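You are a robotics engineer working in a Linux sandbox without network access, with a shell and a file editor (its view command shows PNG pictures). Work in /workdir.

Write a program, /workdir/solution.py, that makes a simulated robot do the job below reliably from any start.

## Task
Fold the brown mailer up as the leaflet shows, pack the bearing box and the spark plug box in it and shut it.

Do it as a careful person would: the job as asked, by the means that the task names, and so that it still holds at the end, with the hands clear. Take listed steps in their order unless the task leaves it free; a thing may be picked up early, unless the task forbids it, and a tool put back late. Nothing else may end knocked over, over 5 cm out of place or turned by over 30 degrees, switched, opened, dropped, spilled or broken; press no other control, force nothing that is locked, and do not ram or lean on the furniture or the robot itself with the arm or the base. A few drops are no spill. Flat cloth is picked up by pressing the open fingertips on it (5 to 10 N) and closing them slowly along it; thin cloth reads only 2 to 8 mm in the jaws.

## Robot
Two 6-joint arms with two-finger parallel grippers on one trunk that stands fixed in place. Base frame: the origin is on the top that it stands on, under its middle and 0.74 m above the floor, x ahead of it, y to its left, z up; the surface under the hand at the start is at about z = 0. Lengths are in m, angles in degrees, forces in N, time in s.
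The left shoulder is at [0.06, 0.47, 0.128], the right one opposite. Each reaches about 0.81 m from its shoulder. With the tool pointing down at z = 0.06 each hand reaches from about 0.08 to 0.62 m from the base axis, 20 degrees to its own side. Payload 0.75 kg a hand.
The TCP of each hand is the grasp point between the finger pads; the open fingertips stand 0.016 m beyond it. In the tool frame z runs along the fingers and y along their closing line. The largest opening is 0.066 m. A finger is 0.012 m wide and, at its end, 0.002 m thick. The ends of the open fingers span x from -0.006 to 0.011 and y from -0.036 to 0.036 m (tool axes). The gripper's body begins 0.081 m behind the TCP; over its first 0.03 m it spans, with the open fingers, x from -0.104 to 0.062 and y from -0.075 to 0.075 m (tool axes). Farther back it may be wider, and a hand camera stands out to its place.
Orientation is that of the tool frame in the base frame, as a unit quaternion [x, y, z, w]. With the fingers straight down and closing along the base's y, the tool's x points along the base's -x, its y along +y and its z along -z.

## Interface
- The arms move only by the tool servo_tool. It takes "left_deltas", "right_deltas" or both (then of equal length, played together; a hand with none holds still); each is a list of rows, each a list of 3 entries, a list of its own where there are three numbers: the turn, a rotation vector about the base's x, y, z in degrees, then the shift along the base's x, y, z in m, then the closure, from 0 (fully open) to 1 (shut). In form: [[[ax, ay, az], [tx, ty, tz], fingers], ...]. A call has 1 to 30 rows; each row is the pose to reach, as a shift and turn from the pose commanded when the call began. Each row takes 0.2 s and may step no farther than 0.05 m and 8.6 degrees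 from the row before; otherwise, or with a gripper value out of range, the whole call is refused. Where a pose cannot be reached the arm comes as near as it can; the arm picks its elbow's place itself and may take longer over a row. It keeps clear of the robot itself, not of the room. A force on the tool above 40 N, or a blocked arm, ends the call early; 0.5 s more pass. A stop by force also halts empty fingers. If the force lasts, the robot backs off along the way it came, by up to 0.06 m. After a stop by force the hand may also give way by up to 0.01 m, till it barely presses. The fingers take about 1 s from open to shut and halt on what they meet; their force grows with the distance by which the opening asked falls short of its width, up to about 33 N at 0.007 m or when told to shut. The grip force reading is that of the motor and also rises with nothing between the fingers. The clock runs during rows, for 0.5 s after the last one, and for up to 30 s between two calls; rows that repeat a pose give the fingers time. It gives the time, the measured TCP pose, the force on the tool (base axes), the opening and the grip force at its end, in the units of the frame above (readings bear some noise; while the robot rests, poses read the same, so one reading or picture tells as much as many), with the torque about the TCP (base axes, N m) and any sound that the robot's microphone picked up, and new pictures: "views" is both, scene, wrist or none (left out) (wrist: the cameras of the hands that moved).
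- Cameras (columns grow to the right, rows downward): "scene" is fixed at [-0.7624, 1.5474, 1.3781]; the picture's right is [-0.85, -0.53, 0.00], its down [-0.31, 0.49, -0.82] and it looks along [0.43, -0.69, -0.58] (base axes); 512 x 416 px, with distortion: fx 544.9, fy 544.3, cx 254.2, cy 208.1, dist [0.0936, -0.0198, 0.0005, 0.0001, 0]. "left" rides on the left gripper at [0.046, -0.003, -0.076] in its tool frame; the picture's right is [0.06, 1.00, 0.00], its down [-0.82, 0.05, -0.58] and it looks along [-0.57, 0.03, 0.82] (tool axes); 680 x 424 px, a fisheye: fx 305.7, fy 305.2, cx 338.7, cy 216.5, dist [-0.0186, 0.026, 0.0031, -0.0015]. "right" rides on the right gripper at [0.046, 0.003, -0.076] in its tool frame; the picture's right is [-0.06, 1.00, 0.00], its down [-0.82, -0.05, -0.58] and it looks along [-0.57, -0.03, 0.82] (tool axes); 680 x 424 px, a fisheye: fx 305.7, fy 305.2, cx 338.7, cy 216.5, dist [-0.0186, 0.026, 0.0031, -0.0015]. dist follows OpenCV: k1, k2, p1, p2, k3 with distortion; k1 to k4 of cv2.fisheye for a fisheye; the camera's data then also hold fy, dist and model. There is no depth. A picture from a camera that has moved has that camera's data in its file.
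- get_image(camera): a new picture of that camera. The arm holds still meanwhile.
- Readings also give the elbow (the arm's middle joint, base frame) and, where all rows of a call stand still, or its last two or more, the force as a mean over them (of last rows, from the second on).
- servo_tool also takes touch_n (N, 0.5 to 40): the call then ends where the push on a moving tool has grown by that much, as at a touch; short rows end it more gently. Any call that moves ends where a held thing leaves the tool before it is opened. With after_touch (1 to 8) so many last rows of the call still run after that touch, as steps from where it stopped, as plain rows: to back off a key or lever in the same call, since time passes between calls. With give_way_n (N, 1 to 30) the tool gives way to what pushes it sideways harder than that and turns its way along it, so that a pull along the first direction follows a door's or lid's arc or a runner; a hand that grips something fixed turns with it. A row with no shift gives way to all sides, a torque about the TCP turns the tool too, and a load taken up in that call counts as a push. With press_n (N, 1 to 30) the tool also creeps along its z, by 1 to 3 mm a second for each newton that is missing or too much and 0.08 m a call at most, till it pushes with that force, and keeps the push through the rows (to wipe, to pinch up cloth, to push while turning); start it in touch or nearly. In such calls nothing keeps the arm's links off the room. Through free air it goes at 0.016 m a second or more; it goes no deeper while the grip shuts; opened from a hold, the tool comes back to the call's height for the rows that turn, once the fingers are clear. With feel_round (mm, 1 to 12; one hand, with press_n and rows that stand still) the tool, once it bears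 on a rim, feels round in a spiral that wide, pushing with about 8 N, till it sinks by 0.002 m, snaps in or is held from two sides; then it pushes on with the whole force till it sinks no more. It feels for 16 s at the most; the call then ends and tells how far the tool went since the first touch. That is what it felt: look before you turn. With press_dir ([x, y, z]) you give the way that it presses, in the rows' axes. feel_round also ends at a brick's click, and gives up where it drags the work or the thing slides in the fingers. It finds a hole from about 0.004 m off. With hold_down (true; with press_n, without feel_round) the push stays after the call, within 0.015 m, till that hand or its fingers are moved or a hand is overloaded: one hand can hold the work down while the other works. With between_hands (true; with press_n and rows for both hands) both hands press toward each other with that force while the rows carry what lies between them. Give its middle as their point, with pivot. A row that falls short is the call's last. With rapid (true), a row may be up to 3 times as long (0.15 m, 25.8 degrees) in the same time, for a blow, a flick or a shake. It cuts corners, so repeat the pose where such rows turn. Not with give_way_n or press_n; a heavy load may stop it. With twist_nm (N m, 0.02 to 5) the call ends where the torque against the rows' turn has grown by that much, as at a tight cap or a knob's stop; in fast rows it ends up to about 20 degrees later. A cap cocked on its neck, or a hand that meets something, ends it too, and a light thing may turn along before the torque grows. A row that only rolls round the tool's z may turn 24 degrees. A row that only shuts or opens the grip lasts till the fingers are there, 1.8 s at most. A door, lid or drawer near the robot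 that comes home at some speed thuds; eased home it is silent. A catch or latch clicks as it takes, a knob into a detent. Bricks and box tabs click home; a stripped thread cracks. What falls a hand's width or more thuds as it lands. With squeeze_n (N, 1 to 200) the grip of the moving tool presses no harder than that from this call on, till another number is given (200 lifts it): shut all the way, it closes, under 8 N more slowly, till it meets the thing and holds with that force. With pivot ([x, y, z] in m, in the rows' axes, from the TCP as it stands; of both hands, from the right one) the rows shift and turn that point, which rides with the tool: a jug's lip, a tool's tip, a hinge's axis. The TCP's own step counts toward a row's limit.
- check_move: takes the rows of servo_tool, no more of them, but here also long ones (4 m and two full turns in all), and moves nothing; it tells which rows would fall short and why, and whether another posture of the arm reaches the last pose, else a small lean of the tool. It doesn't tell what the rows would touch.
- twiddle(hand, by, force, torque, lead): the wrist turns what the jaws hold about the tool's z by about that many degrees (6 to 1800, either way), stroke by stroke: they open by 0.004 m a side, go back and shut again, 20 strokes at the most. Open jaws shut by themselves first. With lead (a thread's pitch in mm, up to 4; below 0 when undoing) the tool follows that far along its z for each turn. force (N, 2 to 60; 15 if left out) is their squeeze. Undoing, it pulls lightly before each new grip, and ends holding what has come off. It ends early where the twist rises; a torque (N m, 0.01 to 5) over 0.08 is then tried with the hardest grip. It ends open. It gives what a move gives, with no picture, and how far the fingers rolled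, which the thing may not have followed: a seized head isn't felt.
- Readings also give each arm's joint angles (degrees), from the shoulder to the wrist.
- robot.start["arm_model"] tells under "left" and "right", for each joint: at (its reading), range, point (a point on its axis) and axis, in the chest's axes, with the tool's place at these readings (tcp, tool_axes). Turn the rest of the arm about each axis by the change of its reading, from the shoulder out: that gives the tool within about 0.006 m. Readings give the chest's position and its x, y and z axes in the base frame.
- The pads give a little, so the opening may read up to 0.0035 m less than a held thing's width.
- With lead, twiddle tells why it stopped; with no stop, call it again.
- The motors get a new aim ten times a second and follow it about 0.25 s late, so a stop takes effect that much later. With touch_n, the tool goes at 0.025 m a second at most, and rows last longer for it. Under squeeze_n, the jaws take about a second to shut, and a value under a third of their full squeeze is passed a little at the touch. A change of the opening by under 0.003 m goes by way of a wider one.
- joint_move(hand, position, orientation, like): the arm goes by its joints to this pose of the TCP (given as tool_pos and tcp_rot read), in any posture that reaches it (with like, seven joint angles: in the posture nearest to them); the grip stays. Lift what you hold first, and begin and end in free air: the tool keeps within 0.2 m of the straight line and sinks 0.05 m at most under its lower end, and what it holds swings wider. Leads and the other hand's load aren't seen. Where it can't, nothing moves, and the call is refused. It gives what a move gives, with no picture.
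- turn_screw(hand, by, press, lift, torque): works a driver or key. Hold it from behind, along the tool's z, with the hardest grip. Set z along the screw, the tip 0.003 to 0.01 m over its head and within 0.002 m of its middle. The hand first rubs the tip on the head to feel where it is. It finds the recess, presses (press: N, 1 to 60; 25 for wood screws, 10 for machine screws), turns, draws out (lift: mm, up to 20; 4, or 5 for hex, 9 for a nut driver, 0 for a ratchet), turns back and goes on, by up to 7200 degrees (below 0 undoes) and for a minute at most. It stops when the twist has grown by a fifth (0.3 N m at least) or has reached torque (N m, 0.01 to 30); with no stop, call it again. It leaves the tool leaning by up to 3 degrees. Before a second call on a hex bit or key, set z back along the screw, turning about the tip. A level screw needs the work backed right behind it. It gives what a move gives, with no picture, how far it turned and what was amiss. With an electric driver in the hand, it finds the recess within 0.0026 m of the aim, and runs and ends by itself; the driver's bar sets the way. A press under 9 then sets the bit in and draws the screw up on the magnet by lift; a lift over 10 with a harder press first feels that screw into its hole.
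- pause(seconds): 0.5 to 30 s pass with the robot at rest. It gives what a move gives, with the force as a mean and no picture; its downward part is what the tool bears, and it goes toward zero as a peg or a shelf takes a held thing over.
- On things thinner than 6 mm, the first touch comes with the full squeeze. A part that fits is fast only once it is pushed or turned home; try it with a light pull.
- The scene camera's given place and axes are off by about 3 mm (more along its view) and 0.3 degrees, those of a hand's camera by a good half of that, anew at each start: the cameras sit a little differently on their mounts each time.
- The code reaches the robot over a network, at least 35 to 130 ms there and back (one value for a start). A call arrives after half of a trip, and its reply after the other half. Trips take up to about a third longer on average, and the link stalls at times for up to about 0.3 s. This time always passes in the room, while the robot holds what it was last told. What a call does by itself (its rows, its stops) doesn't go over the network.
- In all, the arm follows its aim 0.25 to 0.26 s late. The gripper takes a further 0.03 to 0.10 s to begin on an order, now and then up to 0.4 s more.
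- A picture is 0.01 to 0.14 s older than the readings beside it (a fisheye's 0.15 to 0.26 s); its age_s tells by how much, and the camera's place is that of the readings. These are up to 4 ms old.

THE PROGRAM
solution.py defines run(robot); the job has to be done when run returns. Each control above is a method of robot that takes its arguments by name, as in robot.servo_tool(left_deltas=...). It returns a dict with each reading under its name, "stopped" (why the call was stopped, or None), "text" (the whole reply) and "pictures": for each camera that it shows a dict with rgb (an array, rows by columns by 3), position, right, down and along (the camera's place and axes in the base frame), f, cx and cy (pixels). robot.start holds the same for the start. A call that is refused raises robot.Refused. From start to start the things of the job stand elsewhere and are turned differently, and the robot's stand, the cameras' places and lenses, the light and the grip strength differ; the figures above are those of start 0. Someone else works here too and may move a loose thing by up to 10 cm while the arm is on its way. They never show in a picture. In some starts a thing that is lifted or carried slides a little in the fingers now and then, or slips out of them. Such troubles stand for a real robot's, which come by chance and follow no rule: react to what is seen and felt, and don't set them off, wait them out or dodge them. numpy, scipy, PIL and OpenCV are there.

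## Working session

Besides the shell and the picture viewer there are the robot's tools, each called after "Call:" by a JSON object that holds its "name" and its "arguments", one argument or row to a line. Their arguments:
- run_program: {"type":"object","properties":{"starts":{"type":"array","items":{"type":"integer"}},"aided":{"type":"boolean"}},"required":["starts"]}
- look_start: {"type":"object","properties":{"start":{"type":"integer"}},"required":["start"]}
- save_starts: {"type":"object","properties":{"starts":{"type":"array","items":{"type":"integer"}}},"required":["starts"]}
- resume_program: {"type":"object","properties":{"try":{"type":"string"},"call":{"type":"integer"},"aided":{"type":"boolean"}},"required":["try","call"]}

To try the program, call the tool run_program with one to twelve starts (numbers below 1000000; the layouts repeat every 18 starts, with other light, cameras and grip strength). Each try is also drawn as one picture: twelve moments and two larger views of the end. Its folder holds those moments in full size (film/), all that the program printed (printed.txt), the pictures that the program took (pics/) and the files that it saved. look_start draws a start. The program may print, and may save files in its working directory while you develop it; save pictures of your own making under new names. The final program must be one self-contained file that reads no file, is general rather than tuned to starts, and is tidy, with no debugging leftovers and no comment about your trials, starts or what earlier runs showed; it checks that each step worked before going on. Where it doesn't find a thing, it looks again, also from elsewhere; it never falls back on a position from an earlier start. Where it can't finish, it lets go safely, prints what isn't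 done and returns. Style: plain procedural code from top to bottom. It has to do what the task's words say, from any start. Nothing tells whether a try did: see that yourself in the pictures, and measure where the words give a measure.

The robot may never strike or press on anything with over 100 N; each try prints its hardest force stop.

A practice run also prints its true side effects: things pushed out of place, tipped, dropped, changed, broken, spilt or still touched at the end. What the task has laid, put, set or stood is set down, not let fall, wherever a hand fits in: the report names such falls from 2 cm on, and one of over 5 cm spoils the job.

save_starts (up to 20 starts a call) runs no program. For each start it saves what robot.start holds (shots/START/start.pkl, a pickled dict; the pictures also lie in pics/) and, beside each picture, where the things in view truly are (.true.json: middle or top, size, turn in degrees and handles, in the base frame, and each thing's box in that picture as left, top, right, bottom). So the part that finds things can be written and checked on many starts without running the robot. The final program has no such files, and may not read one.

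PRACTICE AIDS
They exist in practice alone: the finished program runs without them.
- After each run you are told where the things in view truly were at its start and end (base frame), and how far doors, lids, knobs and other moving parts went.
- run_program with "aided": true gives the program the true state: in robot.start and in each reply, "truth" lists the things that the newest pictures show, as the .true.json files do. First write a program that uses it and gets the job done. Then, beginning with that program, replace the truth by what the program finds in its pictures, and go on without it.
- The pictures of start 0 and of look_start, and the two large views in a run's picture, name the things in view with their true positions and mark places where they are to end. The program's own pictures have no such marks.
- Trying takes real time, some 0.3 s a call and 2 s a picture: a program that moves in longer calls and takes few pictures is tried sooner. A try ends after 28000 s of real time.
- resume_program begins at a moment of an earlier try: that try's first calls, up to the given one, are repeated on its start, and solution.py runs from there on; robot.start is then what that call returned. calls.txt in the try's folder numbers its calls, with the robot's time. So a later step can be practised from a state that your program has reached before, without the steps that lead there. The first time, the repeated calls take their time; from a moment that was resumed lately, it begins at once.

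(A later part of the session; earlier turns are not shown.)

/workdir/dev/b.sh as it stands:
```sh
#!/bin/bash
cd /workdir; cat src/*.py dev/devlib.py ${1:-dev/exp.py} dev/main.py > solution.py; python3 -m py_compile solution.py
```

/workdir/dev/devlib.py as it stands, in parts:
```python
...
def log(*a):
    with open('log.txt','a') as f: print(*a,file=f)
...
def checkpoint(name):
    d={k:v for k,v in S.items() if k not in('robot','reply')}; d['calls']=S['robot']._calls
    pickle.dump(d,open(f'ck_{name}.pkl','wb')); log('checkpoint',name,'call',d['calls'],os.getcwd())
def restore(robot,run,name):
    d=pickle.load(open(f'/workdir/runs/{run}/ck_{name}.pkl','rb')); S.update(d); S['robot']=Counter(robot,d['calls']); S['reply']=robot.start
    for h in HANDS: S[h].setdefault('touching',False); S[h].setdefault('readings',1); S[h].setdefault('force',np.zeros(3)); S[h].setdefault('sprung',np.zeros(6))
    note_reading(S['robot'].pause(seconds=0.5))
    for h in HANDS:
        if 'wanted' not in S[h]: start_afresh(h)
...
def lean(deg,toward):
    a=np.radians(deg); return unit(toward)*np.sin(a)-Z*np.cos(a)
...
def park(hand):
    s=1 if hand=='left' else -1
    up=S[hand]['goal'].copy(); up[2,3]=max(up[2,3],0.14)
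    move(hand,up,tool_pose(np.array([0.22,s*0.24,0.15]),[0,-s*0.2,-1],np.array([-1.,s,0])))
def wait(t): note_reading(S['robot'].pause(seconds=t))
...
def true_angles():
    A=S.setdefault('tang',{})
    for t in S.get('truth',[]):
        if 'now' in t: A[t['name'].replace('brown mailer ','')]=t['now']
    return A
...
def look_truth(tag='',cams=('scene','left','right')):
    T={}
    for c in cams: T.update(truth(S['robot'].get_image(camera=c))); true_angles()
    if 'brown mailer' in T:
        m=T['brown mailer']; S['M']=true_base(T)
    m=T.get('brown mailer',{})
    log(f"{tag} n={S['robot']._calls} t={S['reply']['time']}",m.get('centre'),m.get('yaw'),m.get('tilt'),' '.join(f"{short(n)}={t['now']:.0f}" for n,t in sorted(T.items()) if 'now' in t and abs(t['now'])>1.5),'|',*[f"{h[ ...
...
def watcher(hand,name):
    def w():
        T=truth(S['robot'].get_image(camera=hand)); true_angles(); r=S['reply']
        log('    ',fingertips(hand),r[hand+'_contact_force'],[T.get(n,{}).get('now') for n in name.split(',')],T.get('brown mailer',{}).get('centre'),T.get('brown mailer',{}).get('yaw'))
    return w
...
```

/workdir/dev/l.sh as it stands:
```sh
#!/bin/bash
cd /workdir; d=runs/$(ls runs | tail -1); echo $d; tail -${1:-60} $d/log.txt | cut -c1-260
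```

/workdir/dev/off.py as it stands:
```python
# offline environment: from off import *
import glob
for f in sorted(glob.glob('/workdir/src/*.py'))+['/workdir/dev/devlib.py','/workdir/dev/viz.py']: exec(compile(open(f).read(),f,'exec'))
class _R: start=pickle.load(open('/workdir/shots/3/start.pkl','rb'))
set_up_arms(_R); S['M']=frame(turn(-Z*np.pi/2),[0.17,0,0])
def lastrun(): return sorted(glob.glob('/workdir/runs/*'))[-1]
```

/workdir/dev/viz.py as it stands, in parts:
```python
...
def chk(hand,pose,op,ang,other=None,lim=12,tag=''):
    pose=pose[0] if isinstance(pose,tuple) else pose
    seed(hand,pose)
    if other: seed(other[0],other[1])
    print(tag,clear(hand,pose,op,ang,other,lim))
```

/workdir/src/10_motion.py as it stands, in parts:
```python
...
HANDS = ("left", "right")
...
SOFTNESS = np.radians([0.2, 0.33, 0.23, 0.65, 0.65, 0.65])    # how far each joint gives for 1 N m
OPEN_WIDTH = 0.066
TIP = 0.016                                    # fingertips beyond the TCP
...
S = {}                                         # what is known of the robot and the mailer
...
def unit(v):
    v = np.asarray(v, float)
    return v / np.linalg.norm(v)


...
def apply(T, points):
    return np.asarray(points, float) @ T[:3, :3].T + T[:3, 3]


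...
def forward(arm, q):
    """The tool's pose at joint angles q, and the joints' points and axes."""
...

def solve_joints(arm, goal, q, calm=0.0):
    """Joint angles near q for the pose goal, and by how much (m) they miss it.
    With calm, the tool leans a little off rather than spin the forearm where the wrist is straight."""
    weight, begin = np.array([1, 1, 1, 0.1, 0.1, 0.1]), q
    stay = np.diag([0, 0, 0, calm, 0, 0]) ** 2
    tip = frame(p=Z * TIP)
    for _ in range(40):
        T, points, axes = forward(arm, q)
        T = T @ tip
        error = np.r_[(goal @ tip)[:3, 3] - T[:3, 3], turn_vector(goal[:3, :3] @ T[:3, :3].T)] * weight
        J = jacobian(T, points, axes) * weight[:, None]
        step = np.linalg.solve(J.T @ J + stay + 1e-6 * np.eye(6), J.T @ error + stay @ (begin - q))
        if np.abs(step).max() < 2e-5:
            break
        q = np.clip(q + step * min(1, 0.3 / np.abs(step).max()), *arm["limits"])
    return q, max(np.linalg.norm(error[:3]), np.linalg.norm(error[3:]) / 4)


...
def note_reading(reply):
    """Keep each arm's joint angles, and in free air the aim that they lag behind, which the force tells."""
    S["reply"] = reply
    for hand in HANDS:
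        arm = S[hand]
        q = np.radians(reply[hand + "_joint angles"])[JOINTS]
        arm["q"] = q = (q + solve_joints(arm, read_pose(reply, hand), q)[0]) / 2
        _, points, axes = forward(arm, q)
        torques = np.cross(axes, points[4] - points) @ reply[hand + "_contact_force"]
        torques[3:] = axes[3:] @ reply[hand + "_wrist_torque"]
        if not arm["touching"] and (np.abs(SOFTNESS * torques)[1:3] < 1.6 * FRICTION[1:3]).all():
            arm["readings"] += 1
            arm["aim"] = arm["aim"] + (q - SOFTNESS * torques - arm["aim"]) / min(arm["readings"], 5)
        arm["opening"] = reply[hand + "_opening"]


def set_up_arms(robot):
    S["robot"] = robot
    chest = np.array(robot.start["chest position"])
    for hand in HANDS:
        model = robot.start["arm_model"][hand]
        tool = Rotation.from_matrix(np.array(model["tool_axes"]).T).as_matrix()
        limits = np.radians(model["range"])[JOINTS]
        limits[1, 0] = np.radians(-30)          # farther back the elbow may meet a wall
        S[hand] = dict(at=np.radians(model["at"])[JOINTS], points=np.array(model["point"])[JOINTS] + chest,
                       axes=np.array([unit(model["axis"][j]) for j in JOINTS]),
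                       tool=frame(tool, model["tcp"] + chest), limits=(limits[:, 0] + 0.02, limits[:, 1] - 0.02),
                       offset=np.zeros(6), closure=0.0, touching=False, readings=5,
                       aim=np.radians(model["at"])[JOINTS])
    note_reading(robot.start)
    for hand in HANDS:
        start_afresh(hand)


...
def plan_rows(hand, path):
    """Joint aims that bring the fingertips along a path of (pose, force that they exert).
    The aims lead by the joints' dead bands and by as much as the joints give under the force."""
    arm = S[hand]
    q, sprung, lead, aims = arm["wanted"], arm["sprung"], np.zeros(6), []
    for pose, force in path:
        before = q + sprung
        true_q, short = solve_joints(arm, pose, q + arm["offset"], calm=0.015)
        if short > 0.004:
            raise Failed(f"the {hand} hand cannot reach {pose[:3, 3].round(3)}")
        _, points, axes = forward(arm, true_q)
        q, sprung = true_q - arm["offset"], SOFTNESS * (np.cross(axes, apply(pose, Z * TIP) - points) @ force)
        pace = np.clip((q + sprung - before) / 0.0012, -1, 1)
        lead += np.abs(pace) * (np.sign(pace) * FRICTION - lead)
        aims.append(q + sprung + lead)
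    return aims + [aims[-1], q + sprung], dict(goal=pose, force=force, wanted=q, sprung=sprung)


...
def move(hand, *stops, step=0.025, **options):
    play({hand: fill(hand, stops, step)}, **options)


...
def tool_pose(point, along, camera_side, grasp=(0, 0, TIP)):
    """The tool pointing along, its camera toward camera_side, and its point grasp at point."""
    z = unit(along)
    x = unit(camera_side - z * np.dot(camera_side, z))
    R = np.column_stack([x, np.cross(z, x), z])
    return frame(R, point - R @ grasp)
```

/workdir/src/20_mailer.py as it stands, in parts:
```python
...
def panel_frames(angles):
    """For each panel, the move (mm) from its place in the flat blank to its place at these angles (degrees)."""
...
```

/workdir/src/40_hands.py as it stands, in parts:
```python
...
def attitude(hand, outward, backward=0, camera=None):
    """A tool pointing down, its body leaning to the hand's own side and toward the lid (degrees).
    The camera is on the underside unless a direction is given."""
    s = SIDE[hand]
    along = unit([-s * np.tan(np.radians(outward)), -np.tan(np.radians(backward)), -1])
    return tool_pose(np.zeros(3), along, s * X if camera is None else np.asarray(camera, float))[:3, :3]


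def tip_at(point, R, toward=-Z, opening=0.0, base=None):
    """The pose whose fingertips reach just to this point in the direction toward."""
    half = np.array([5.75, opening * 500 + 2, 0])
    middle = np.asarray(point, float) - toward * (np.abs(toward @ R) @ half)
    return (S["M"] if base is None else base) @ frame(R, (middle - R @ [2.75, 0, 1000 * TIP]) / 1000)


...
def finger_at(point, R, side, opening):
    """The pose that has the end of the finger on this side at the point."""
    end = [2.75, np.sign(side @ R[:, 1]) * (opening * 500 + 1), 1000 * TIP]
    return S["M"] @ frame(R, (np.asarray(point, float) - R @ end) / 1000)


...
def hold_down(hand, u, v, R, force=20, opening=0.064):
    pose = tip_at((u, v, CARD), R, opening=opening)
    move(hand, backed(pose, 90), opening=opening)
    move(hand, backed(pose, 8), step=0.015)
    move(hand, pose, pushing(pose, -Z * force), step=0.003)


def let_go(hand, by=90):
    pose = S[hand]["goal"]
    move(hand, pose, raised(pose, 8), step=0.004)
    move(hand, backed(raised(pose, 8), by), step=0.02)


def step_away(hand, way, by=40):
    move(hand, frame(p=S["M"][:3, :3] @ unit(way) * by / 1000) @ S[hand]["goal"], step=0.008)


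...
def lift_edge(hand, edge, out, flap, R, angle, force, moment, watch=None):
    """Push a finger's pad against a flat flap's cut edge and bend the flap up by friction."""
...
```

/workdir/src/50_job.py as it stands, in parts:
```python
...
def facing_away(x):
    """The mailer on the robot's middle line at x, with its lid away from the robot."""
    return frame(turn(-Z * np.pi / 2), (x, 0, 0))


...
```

```bash
cd /workdir && python3 - <<'E'
s=open('src/10_motion.py').read()
s=s.replace('''OPEN_WIDTH =''','''SAG = 0.35                                     # the share of its weight that an arm leaves to its joints' springs
OPEN_WIDTH =''')
s=s.replace('''def solve_joints''','''def weight_torques(T, points, axes):
    torques = np.zeros(6)
    for mass, place, count in ((0.8, 0.33 * points[1] + 0.67 * points[2], 2),
                               (0.75, 0.45 * points[2] + 0.55 * points[4], 3), (0.8, apply(T, -0.11 * Z), 6)):
        torques[:count] += (np.cross(axes, place - points) @ Z)[:count] * -9.81 * mass
    return torques


def solve_joints''')
s=s.replace('''        _, points, axes = forward(arm, q)
        torques = np.cross(axes, points[4]''','''        T, points, axes = forward(arm, q)
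        torques = np.cross(axes, points[4]''')
s=s.replace('''            arm["aim"] = arm["aim"] + (q - SOFTNESS * torques - arm["aim"]) / min(arm["readings"], 5)''','''            seen = q - SOFTNESS * (torques + SAG * weight_torques(T, points, axes))
            arm["aim"] = arm["aim"] + (seen - arm["aim"]) / min(arm["readings"], 7)''')
s=s.replace('''touching=False, readings=5,''','''touching=False, readings=0,''')
s=s.replace('''        _, points, axes = forward(arm, true_q)
''','''        T, points, axes = forward(arm, true_q)
        sag = SOFTNESS * SAG * weight_torques(T, points, axes)
''')
s=s.replace("aims.append(q + sprung + lead)","aims.append(q + sprung - sag + lead)").replace("aims + [aims[-1], q + sprung]","aims + [aims[-1], aims[-1] - lead]")
open('src/10_motion.py','w').write(s)
s=open('src/40_hands.py').read()
s=s.replace('''def tip_at''','''def facing(out, lean, camera):
    """A tool pointing down whose body leans toward out and whose fingers close in the plane of the lean."""
    across = np.cross(Z, out)
    return tool_pose(np.zeros(3), -out * np.tan(np.radians(lean)) - Z, across * np.sign(across @ camera))[:3, :3]


def tip_at''')
open('src/40_hands.py','w').write(s)
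s=open('dev/devlib.py').read()
s=s.replace("    note_reading(S['robot'].pause(seconds=0.5))","    if fresh:\n        for h in HANDS: S[h]['readings']=0\n    note_reading(S['robot'].pause(seconds=0.5))").replace("def restore(robot,run,name):","def restore(robot,run,name,fresh=False):")
open('dev/devlib.py','w').write(s)
E
cd dev; cat > t9.py <<'E'
from off import *
S['M']=facing_away(0.105); S['M'][1,3]=0.05
H=('left',tip_at((0,5,3),attitude('left',35,-12),opening=0.064),0.064)
out=unit([0.33,0.944,0])
for cam in (X,):
  R=facing(out,18,cam)
  for a in (0,20,45,75):
    T=panel_frames({'back wall':a})['back wall']; chk('right',finger_at(apply(T,[95,218.5,0]),panel_frames({'back wall':max(0,a-15)*.75})['back wall'][:3,:3]@R,out,0.03),0.03,{'back wall':a},H,lim=30,tag=f'{cam} {a}')
E
python3 t9.py; cd ..; cat > dev/exp.py <<'E'
def run(robot):
    restore(robot,'032_start7','a',True); look_truth('start')
    hold_down('left',0,5,attitude('left',35,-12),16); look_truth('held'); log(S['reply']['left_contact_force'])
    out=unit([0.33,0.944,0]); R=facing(out,18,X); W=watcher('right','right lid wing,lid,back wall')
    st=lift_edge('right',(95,217.5),out,'back wall',R,75,11,0.6,W); look_truth('up'); log(S['reply']['left_contact_force'])
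    wait(8)
    move('right',*st[::-1][1:5],step=0.006); W()
    step_away('right',[1,1,1],50); look_truth('  free')
    let_go('left'); park('left'); park('right'); look_truth('parked'); checkpoint('b')
    if true_angles()['back wall']>10: place(0.215,0.05); checkpoint('c')
E
dev/b.sh
```

```text
[1. 0. 0.] 0 q=[ 53.  40.  72.  18.  75. -24.]  low=root-1:42 {'lid': 'finger-1:5', 'tuck flap': 'finger-1:9', 'right lid wing': 'finger-1:-0'}
[1. 0. 0.] 20 q=[ 55.  33.  72.  15.  78. -20.]  low=root-1:99 {'lid': 'finger-1:5', 'tuck flap': 'finger-1:8', 'right lid wing': 'finger-1:0'}
[1. 0. 0.] 45 q=[66. 19. 83. -3. 70. -5.]  low=root+1:160 {'lid': 'finger-1:5', 'tuck flap': 'finger-1:8', 'right lid wing': 'finger-1:0'}
[1. 0. 0.] 75 q=[ 86.  12.  91. -29.  71.  21.]  low=root+1:174 {'lid': 'finger-1:5', 'tuck flap': 'finger-1:8', 'right lid wing': 'finger-1:0', 'o_bracket': 'rail:24'}
```

Call:
{"name": "resume_program", "arguments": {
  "try": "runs/032_start7",
  "call": 91,
  "aided": true
}}

```text
start 7: the program ran to its end; ended at 183 s after 22 calls; force stops 1, the hardest at 40 N; side effects: mailer is still touched; picture: runs/033_start7/film.png
truly, at the start (base frame, m): brown mailer middle [0.175, 0.055, 0.002], turned 107.0 degrees; bearing box middle [0.296, 0.347, 0.009], turned -43.0 degrees; brown mailer inside top [0.171, 0.053, 0.003], turned 107.0 degrees; spark plug box middle [0.167, -0.367, 0.011], turned 121.0 degrees; brown mailer left front ear middle [0.291, -0.03, 0.002], turned to -0.0 degrees (shut 90.0, open 0.0); brown mailer left wall top middle [0.222, -0.098, 0.002], turned to 0.0 degrees (shut 90.0, open 0.0); brown mailer left inner wall middle [0.232, -0.131, 0.002], turned to 0.0 degrees (shut 90.0,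 open 0.0); brown mailer left outer wall middle [0.211, -0.065, 0.002], turned to -0.0 degrees (shut 90.0, open 0.0); brown mailer right front ear middle [0.224, 0.19, 0.002], turned to -0.0 degrees (shut 90.0, open 0.0); brown mailer front wall middle [0.259, 0.08, 0.002], turned to 0.0 degrees (shut 90.0, open 0.0); brown mailer left back ear middle [0.126, -0.081, 0.002], turned to 0.0 degrees (shut 90.0, open 0.0); brown mailer right wall top middle [0.128, 0.207, 0.002], turned to 0.0 degrees (shut 90.0, open 0.0); brown mailer right outer wall middle [0.138, 0.174, 0.002], turned to -0.0 degrees (shut 90.0, open 0.0); brown mailer right inner wall middle [0.118, 0.24, 0.002], turned to 0.0 degrees (shut 90.0, open 0.0); brown mailer back wall middle [0.09, 0.029, 0.002], turned to -0.0 degrees (shut 90.0, open 0.0); brown mailer left lid wing middle [0.038, -0.097, 0.002], turned to 0.0 degrees (shut 90.0, open 0.0)
truly, at the end (base frame, m): brown mailer middle [0.112, 0.051, 0.002], turned -92.0 degrees; bearing box middle [0.296, 0.347, 0.009], turned -43.0 degrees; brown mailer inside top [0.116, 0.051, 0.003], turned -92.0 degrees; spark plug box middle [0.167, -0.367, 0.011], turned 121.0 degrees; brown mailer right lid wing middle [0.284, -0.059, 0.002], turned to 1.0 degrees (shut 90.0, open 0.0); brown mailer back wall middle [0.2, 0.048, 0.002], turned to 0.6 degrees (shut 90.0, open 0.0); brown mailer front wall middle [0.025, 0.053, 0.002], turned to 0.1 degrees (shut 90.0, open 0.0); brown mailer lid middle [0.287, 0.046, 0.002], turned to -0.9 degrees (shut 90.0, open 0.0); brown mailer left outer wall middle [0.116, 0.176, 0.002], turned to 0.0 degrees (shut 90.0, open 0.0); brown mailer right outer wall middle [0.109, -0.074, 0.002], turned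 to 0.0 degrees (shut 90.0, open 0.0); brown mailer right back ear middle [0.196, -0.067, 0.002], turned to 0.2 degrees (shut 90.0, open 0.0); brown mailer tuck flap middle [0.369, 0.043, 0.002], turned to 0.6 degrees (shut 90.0, open 0.0); brown mailer left back ear middle [0.202, 0.163, 0.002], turned to 0.2 degrees (shut 90.0, open 0.0); brown mailer left front ear middle [0.029, 0.168, 0.002], turned to 0.0 degrees (shut 90.0, open 0.0); brown mailer right front ear middle [0.022, -0.062, 0.002], turned to 0.2 degrees (shut 90.0, open 0.0); brown mailer left wall top middle [0.117, 0.211, 0.002], turned to -0.0 degrees (shut 90.0, open 0.0)
truly, parts that move: brown mailer left front ear turns from 90 (shut) to 0 (open) degrees: -0 at the start, -0 to -0 on the way, 0 at the end; brown mailer left wall top turns from 90 (shut) to 0 (open) degrees: 0 at the start, -0.1 to 0 on the way, -0 at the end; brown mailer left inner wall turns from 90 (shut) to 0 (open) degrees: 0 at the start, 0 to 0.1 on the way, 0 at the end; brown mailer left outer wall turns from 90 (shut) to 0 (open) degrees: -0 at the start, -0 to -0 on the way, 0 at the end; brown mailer right front ear turns from 90 (shut) to 0 (open) degrees: -0 at the start, -0 to 0.3 on the way, 0.2 at the end; brown mailer front wall turns from 90 (shut) to 0 (open) degrees: 0 at the start, 0 to 0.1 on the way, 0.1 at the end; brown mailer left back ear turns from 90 (shut) to 0 (open) degrees: 0 at the start, 0 to 0.3 on the way, 0.2 at the end; brown mailer right wall top turns from 90 (shut) to 0 (open) degrees: 0 at the start, -0.2 to 0 on the way, -0.1 at the end
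```

```bash
cd /workdir && dev/l.sh
```

```text
runs/033_start7
start n=95 t=157.7 [0.113, 0.051, 0.002] -91.0 0  | l:[1.1 1.  0.9] r:[ 0.6 -0.  -3.1]
held n=101 t=165.9 [0.113, 0.051, 0.002] -91.0 0  | l:[ 0.6  1.4 -2.3] r:[ 0.7  0.5 -2.2]
[-2.3, 1.1, 19.5]
     [ 93.  203.3   1.9] [5.2, -4.2, 0.3] [-0.0, -0.0, 0.0] [0.113, 0.051, 0.002] -91.0
     [ 93.1 203.2   2.9] [0.3, -8.2, -1.2] [0.2, -0.0, 0.3] [0.113, 0.051, 0.002] -91.0
     [ 93.7 198.1  40.7] [10.7, 0.4, -1.8] [1.6, 8.0, 8.6] [0.112, 0.051, 0.002] -92.0
Traceback (most recent call last):
  File "solution.py", line 576, in run
    try: _run(robot)
  File "solution.py", line 566, in run
    st=lift_edge('right',(95,217.5),out,'back wall',R,75,11,0.6,W); look_truth('up'); log(S['reply']['left_contact_force'])
  File "solution.py", line 403, in lift_edge
    for k in range(0,11,2): move(hand, *stops[max(k-1,0):k+1], step=0.003); watch()
  File "solution.py", line 223, in move
    play({hand: fill(hand, stops, step)}, **options)
  File "solution.py", line 204, in play
    raise Failed(reply["stopped"] or short[0])
<run_path>.Failed: stopped in row 13 (left hand): the force on the tool passed its limit at 40 N (the readings are from after the stop); the commanded pose is now the measured one

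crash n=113 t=183.2 [0.112, 0.051, 0.002] -92.0 0  | l:[-0.1  0.9 -1.6] r:[0. 0. 0.]
```

```bash
cd /workdir && ls && cat src/10_motion.py
```

```text
__pycache__
dev
pics
runs
shots
solution.py
src
start0
view
import numpy as np
import cv2
from scipy.ndimage import map_coordinates
from scipy.spatial.transform import Rotation

HANDS = ("left", "right")
JOINTS = [0, 1, 3, 4, 5, 6]                    # the third listed joint is rigid
FRICTION = np.radians([0.1, 0.7, 0.52, 0.2, 0.26, 0.2])      # half width of each joint's dead band
SOFTNESS = np.radians([0.2, 0.33, 0.23, 0.65, 0.65, 0.65])    # how far each joint gives for 1 N m
SAG = 0.35                                     # the share of its weight that an arm leaves to its joints' springs
OPEN_WIDTH = 0.066
TIP = 0.016                                    # fingertips beyond the TCP
X, Y, Z = np.eye(3)

S = {}                                         # what is known of the robot and the mailer


class Failed(Exception):
    """A step of the job could not be done."""


# ---------------------------------------------------------------- geometry

def unit(v):
    v = np.asarray(v, float)
    return v / np.linalg.norm(v)


def turn(vector):
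    return cv2.Rodrigues(np.asarray(vector, float))[0]


def turn_vector(R):
    return Rotation.from_matrix(R).as_rotvec()


def frame(R=np.eye(3), p=(0, 0, 0)):
    T = np.eye(4)
    T[:3, :3], T[:3, 3] = R, p
    return T


def inverse(T):
    return frame(T[:3, :3].T, -T[:3, :3].T @ T[:3, 3])


def apply(T, points):
    return np.asarray(points, float) @ T[:3, :3].T + T[:3, 3]


def hinge(axis, point, angle):
    R = turn(np.asarray(axis) * angle)
    return frame(R, point - R @ point)


def nudge(six):
    return frame(turn(six[:3]), six[3:])


def blend(A, B, t):
    """The pose part of the way from A to B, with the fingertips on a straight line."""
    R = turn(turn_vector(B[:3, :3] @ A[:3, :3].T) * t) @ A[:3, :3]
    tip = (1 - t) * apply(A, Z * TIP) + t * apply(B, Z * TIP)
    return frame(R, tip - R @ Z * TIP)


# ---------------------------------------------------------------- the arms

def forward(arm, q):
    """The tool's pose at joint angles q, and the joints' points and axes."""
    T, points, axes = np.eye(4), [], []
    for axis, point, angle in zip(arm["axes"], arm["points"], q - arm["at"]):
        points.append(apply(T, point))
        axes.append(T[:3, :3] @ axis)
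        T = T @ hinge(axis, point, angle)
    return T @ arm["tool"], np.array(points), np.array(axes)


def jacobian(T, points, axes):
    return np.vstack([np.cross(axes, T[:3, 3] - points).T, axes.T])


def weight_torques(T, points, axes):
    torques = np.zeros(6)
    for mass, place, count in ((0.8, 0.33 * points[1] + 0.67 * points[2], 2),
                               (0.75, 0.45 * points[2] + 0.55 * points[4], 3), (0.8, apply(T, -0.11 * Z), 6)):
        torques[:count] += (np.cross(axes, place - points) @ Z)[:count] * -9.81 * mass
    return torques


def solve_joints(arm, goal, q, calm=0.0):
    """Joint angles near q for the pose goal, and by how much (m) they miss it.
    With calm, the tool leans a little off rather than spin the forearm where the wrist is straight."""
    weight, begin = np.array([1, 1, 1, 0.1, 0.1, 0.1]), q
    stay = np.diag([0, 0, 0, calm, 0, 0]) ** 2
    tip = frame(p=Z * TIP)
    for _ in range(40):
        T, points, axes = forward(arm, q)
        T = T @ tip
        error = np.r_[(goal @ tip)[:3, 3] - T[:3, 3], turn_vector(goal[:3, :3] @ T[:3, :3].T)] * weight
        J = jacobian(T, points, axes) * weight[:, None]
        step = np.linalg.solve(J.T @ J + stay + 1e-6 * np.eye(6), J.T @ error + stay @ (begin - q))
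        if np.abs(step).max() < 2e-5:
            break
        q = np.clip(q + step * min(1, 0.3 / np.abs(step).max()), *arm["limits"])
    return q, max(np.linalg.norm(error[:3]), np.linalg.norm(error[3:]) / 4)


def read_pose(reply, hand):
    return frame(Rotation.from_quat(reply[hand + "_tcp_rot"]).as_matrix(), reply[hand + "_tool_pos"])


def note_reading(reply):
    """Keep each arm's joint angles, and in free air the aim that they lag behind, which the force tells."""
    S["reply"] = reply
    for hand in HANDS:
        arm = S[hand]
        q = np.radians(reply[hand + "_joint angles"])[JOINTS]
        arm["q"] = q = (q + solve_joints(arm, read_pose(reply, hand), q)[0]) / 2
        T, points, axes = forward(arm, q)
        torques = np.cross(axes, points[4] - points) @ reply[hand + "_contact_force"]
        torques[3:] = axes[3:] @ reply[hand + "_wrist_torque"]
        if not arm["touching"] and (np.abs(SOFTNESS * torques)[1:3] < 1.6 * FRICTION[1:3]).all():
            arm["readings"] += 1
            seen = q - SOFTNESS * (torques + SAG * weight_torques(T, points, axes))
            arm["aim"] = arm["aim"] + (seen - arm["aim"]) / min(arm["readings"], 7)
        arm["opening"] = reply[hand + "_opening"]


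def set_up_arms(robot):
    S["robot"] = robot
    chest = np.array(robot.start["chest position"])
    for hand in HANDS:
        model = robot.start["arm_model"][hand]
        tool = Rotation.from_matrix(np.array(model["tool_axes"]).T).as_matrix()
        limits = np.radians(model["range"])[JOINTS]
        limits[1, 0] = np.radians(-30)          # farther back the elbow may meet a wall
        S[hand] = dict(at=np.radians(model["at"])[JOINTS], points=np.array(model["point"])[JOINTS] + chest,
                       axes=np.array([unit(model["axis"][j]) for j in JOINTS]),
                       tool=frame(tool, model["tcp"] + chest), limits=(limits[:, 0] + 0.02, limits[:, 1] - 0.02),
                       offset=np.zeros(6), closure=0.0, touching=False, readings=0,
                       aim=np.radians(model["at"])[JOINTS])
    note_reading(robot.start)
    for hand in HANDS:
        start_afresh(hand)


def where(hand):
    """The tool's true pose: the read joint angles with their calibrated offsets."""
    arm = S[hand]
    return forward(arm, arm["q"] + arm["offset"])[0]


def start_afresh(hand):
    S[hand].update(goal=where(hand), force=np.zeros(3), wanted=S[hand]["q"], sprung=np.zeros(6))


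def closure_for(opening):
    return float(np.clip(1 - opening / OPEN_WIDTH, 0, 1))


def plan_rows(hand, path):
    """Joint aims that bring the fingertips along a path of (pose, force that they exert).
    The aims lead by the joints' dead bands and by as much as the joints give under the force."""
    arm = S[hand]
    q, sprung, lead, aims = arm["wanted"], arm["sprung"], np.zeros(6), []
    for pose, force in path:
        before = q + sprung
        true_q, short = solve_joints(arm, pose, q + arm["offset"], calm=0.015)
        if short > 0.004:
            raise Failed(f"the {hand} hand cannot reach {pose[:3, 3].round(3)}")
        T, points, axes = forward(arm, true_q)
        sag = SOFTNESS * SAG * weight_torques(T, points, axes)
        q, sprung = true_q - arm["offset"], SOFTNESS * (np.cross(axes, apply(pose, Z * TIP) - points) @ force)
        pace = np.clip((q + sprung - before) / 0.0012, -1, 1)
        lead += np.abs(pace) * (np.sign(pace) * FRICTION - lead)
        aims.append(q + sprung - sag + lead)
    return aims + [aims[-1], aims[-1] - lead], dict(goal=pose, force=force, wanted=q, sprung=sprung)


def play(paths, opening=None, touching=False, rest=0, **options):
    """Play the path of each hand in paths, one row for each of its points."""
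    plans = {hand: plan_rows(hand, path) for hand, path in paths.items()}
    count = max(len(aims) for aims, _ in plans.values()) + rest
    for part in np.array_split(np.arange(count), int(np.ceil(count / 30))):
        rows = {}
        for hand, (aims, _) in plans.items():
            arm = S[hand]
            if opening is not None:
                arm["closure"] = closure_for(opening)
            begin = forward(arm, arm["aim"])[0]
            ends = [forward(arm, aims[min(k, len(aims) - 1)])[0] for k in part]
            rows[hand + "_deltas"] = [[np.degrees(turn_vector(T[:3, :3] @ begin[:3, :3].T)).tolist(),
                                       (T[:3, 3] - begin[:3, 3]).tolist(), arm["closure"]] for T in ends]
            arm["aim"] = aims[min(part[-1], len(aims) - 1)]
            arm["touching"] = touching or paths[hand][min(part[-1], len(paths[hand]) - 1)][1].any()
        reply = S["robot"].servo_tool(**rows, **{"views": "none", **options})
        note_reading(reply)
        short = [f"{key}: {reply[key]}" for key in reply if "out of reach" in key]
        if reply["stopped"] or short:
            for hand in paths:
                S[hand].update(aim=S[hand]["q"], readings=0)
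                start_afresh(hand)
            raise Failed(reply["stopped"] or short[0])
    for hand, (_, end) in plans.items():
        S[hand].update(end)


def fill(hand, stops, step):
    """A path through stops, each a pose or (pose, force), spaced by about step (m) or a matching turn."""
    start, begin, path = S[hand]["goal"], S[hand]["force"], []
    for stop in stops:
        pose, force = stop if isinstance(stop, tuple) else (stop, np.zeros(3))
        shift = np.linalg.norm(apply(pose, Z * TIP) - apply(start, Z * TIP))
        angle = np.degrees(np.linalg.norm(turn_vector(pose[:3, :3] @ start[:3, :3].T)))
        count = int(max(shift / step, angle / min(6.0, 2 + 300 * step), np.linalg.norm(force - begin) / 3) + 0.999) or 1
        path += [(blend(start, pose, t), begin * (1 - t) + force * t) for t in np.arange(1, count + 1) / count]
        start, begin = pose, force
    return path


def move(hand, *stops, step=0.025, **options):
    play({hand: fill(hand, stops, step)}, **options)


def miss(hand):
    """Where the fingertips are, from where they should be."""
    return apply(where(hand), Z * TIP) - apply(S[hand]["goal"], Z * TIP)


def settle(hand, within=0.0012):
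    for _ in range(3):
        if np.linalg.norm(miss(hand)) < within:
            break
        S[hand]["wanted"] = S[hand]["q"]
        move(hand, S[hand]["goal"])


def tool_pose(point, along, camera_side, grasp=(0, 0, TIP)):
    """The tool pointing along, its camera toward camera_side, and its point grasp at point."""
    z = unit(along)
    x = unit(camera_side - z * np.dot(camera_side, z))
    R = np.column_stack([x, np.cross(z, x), z])
    return frame(R, point - R @ grasp)
```

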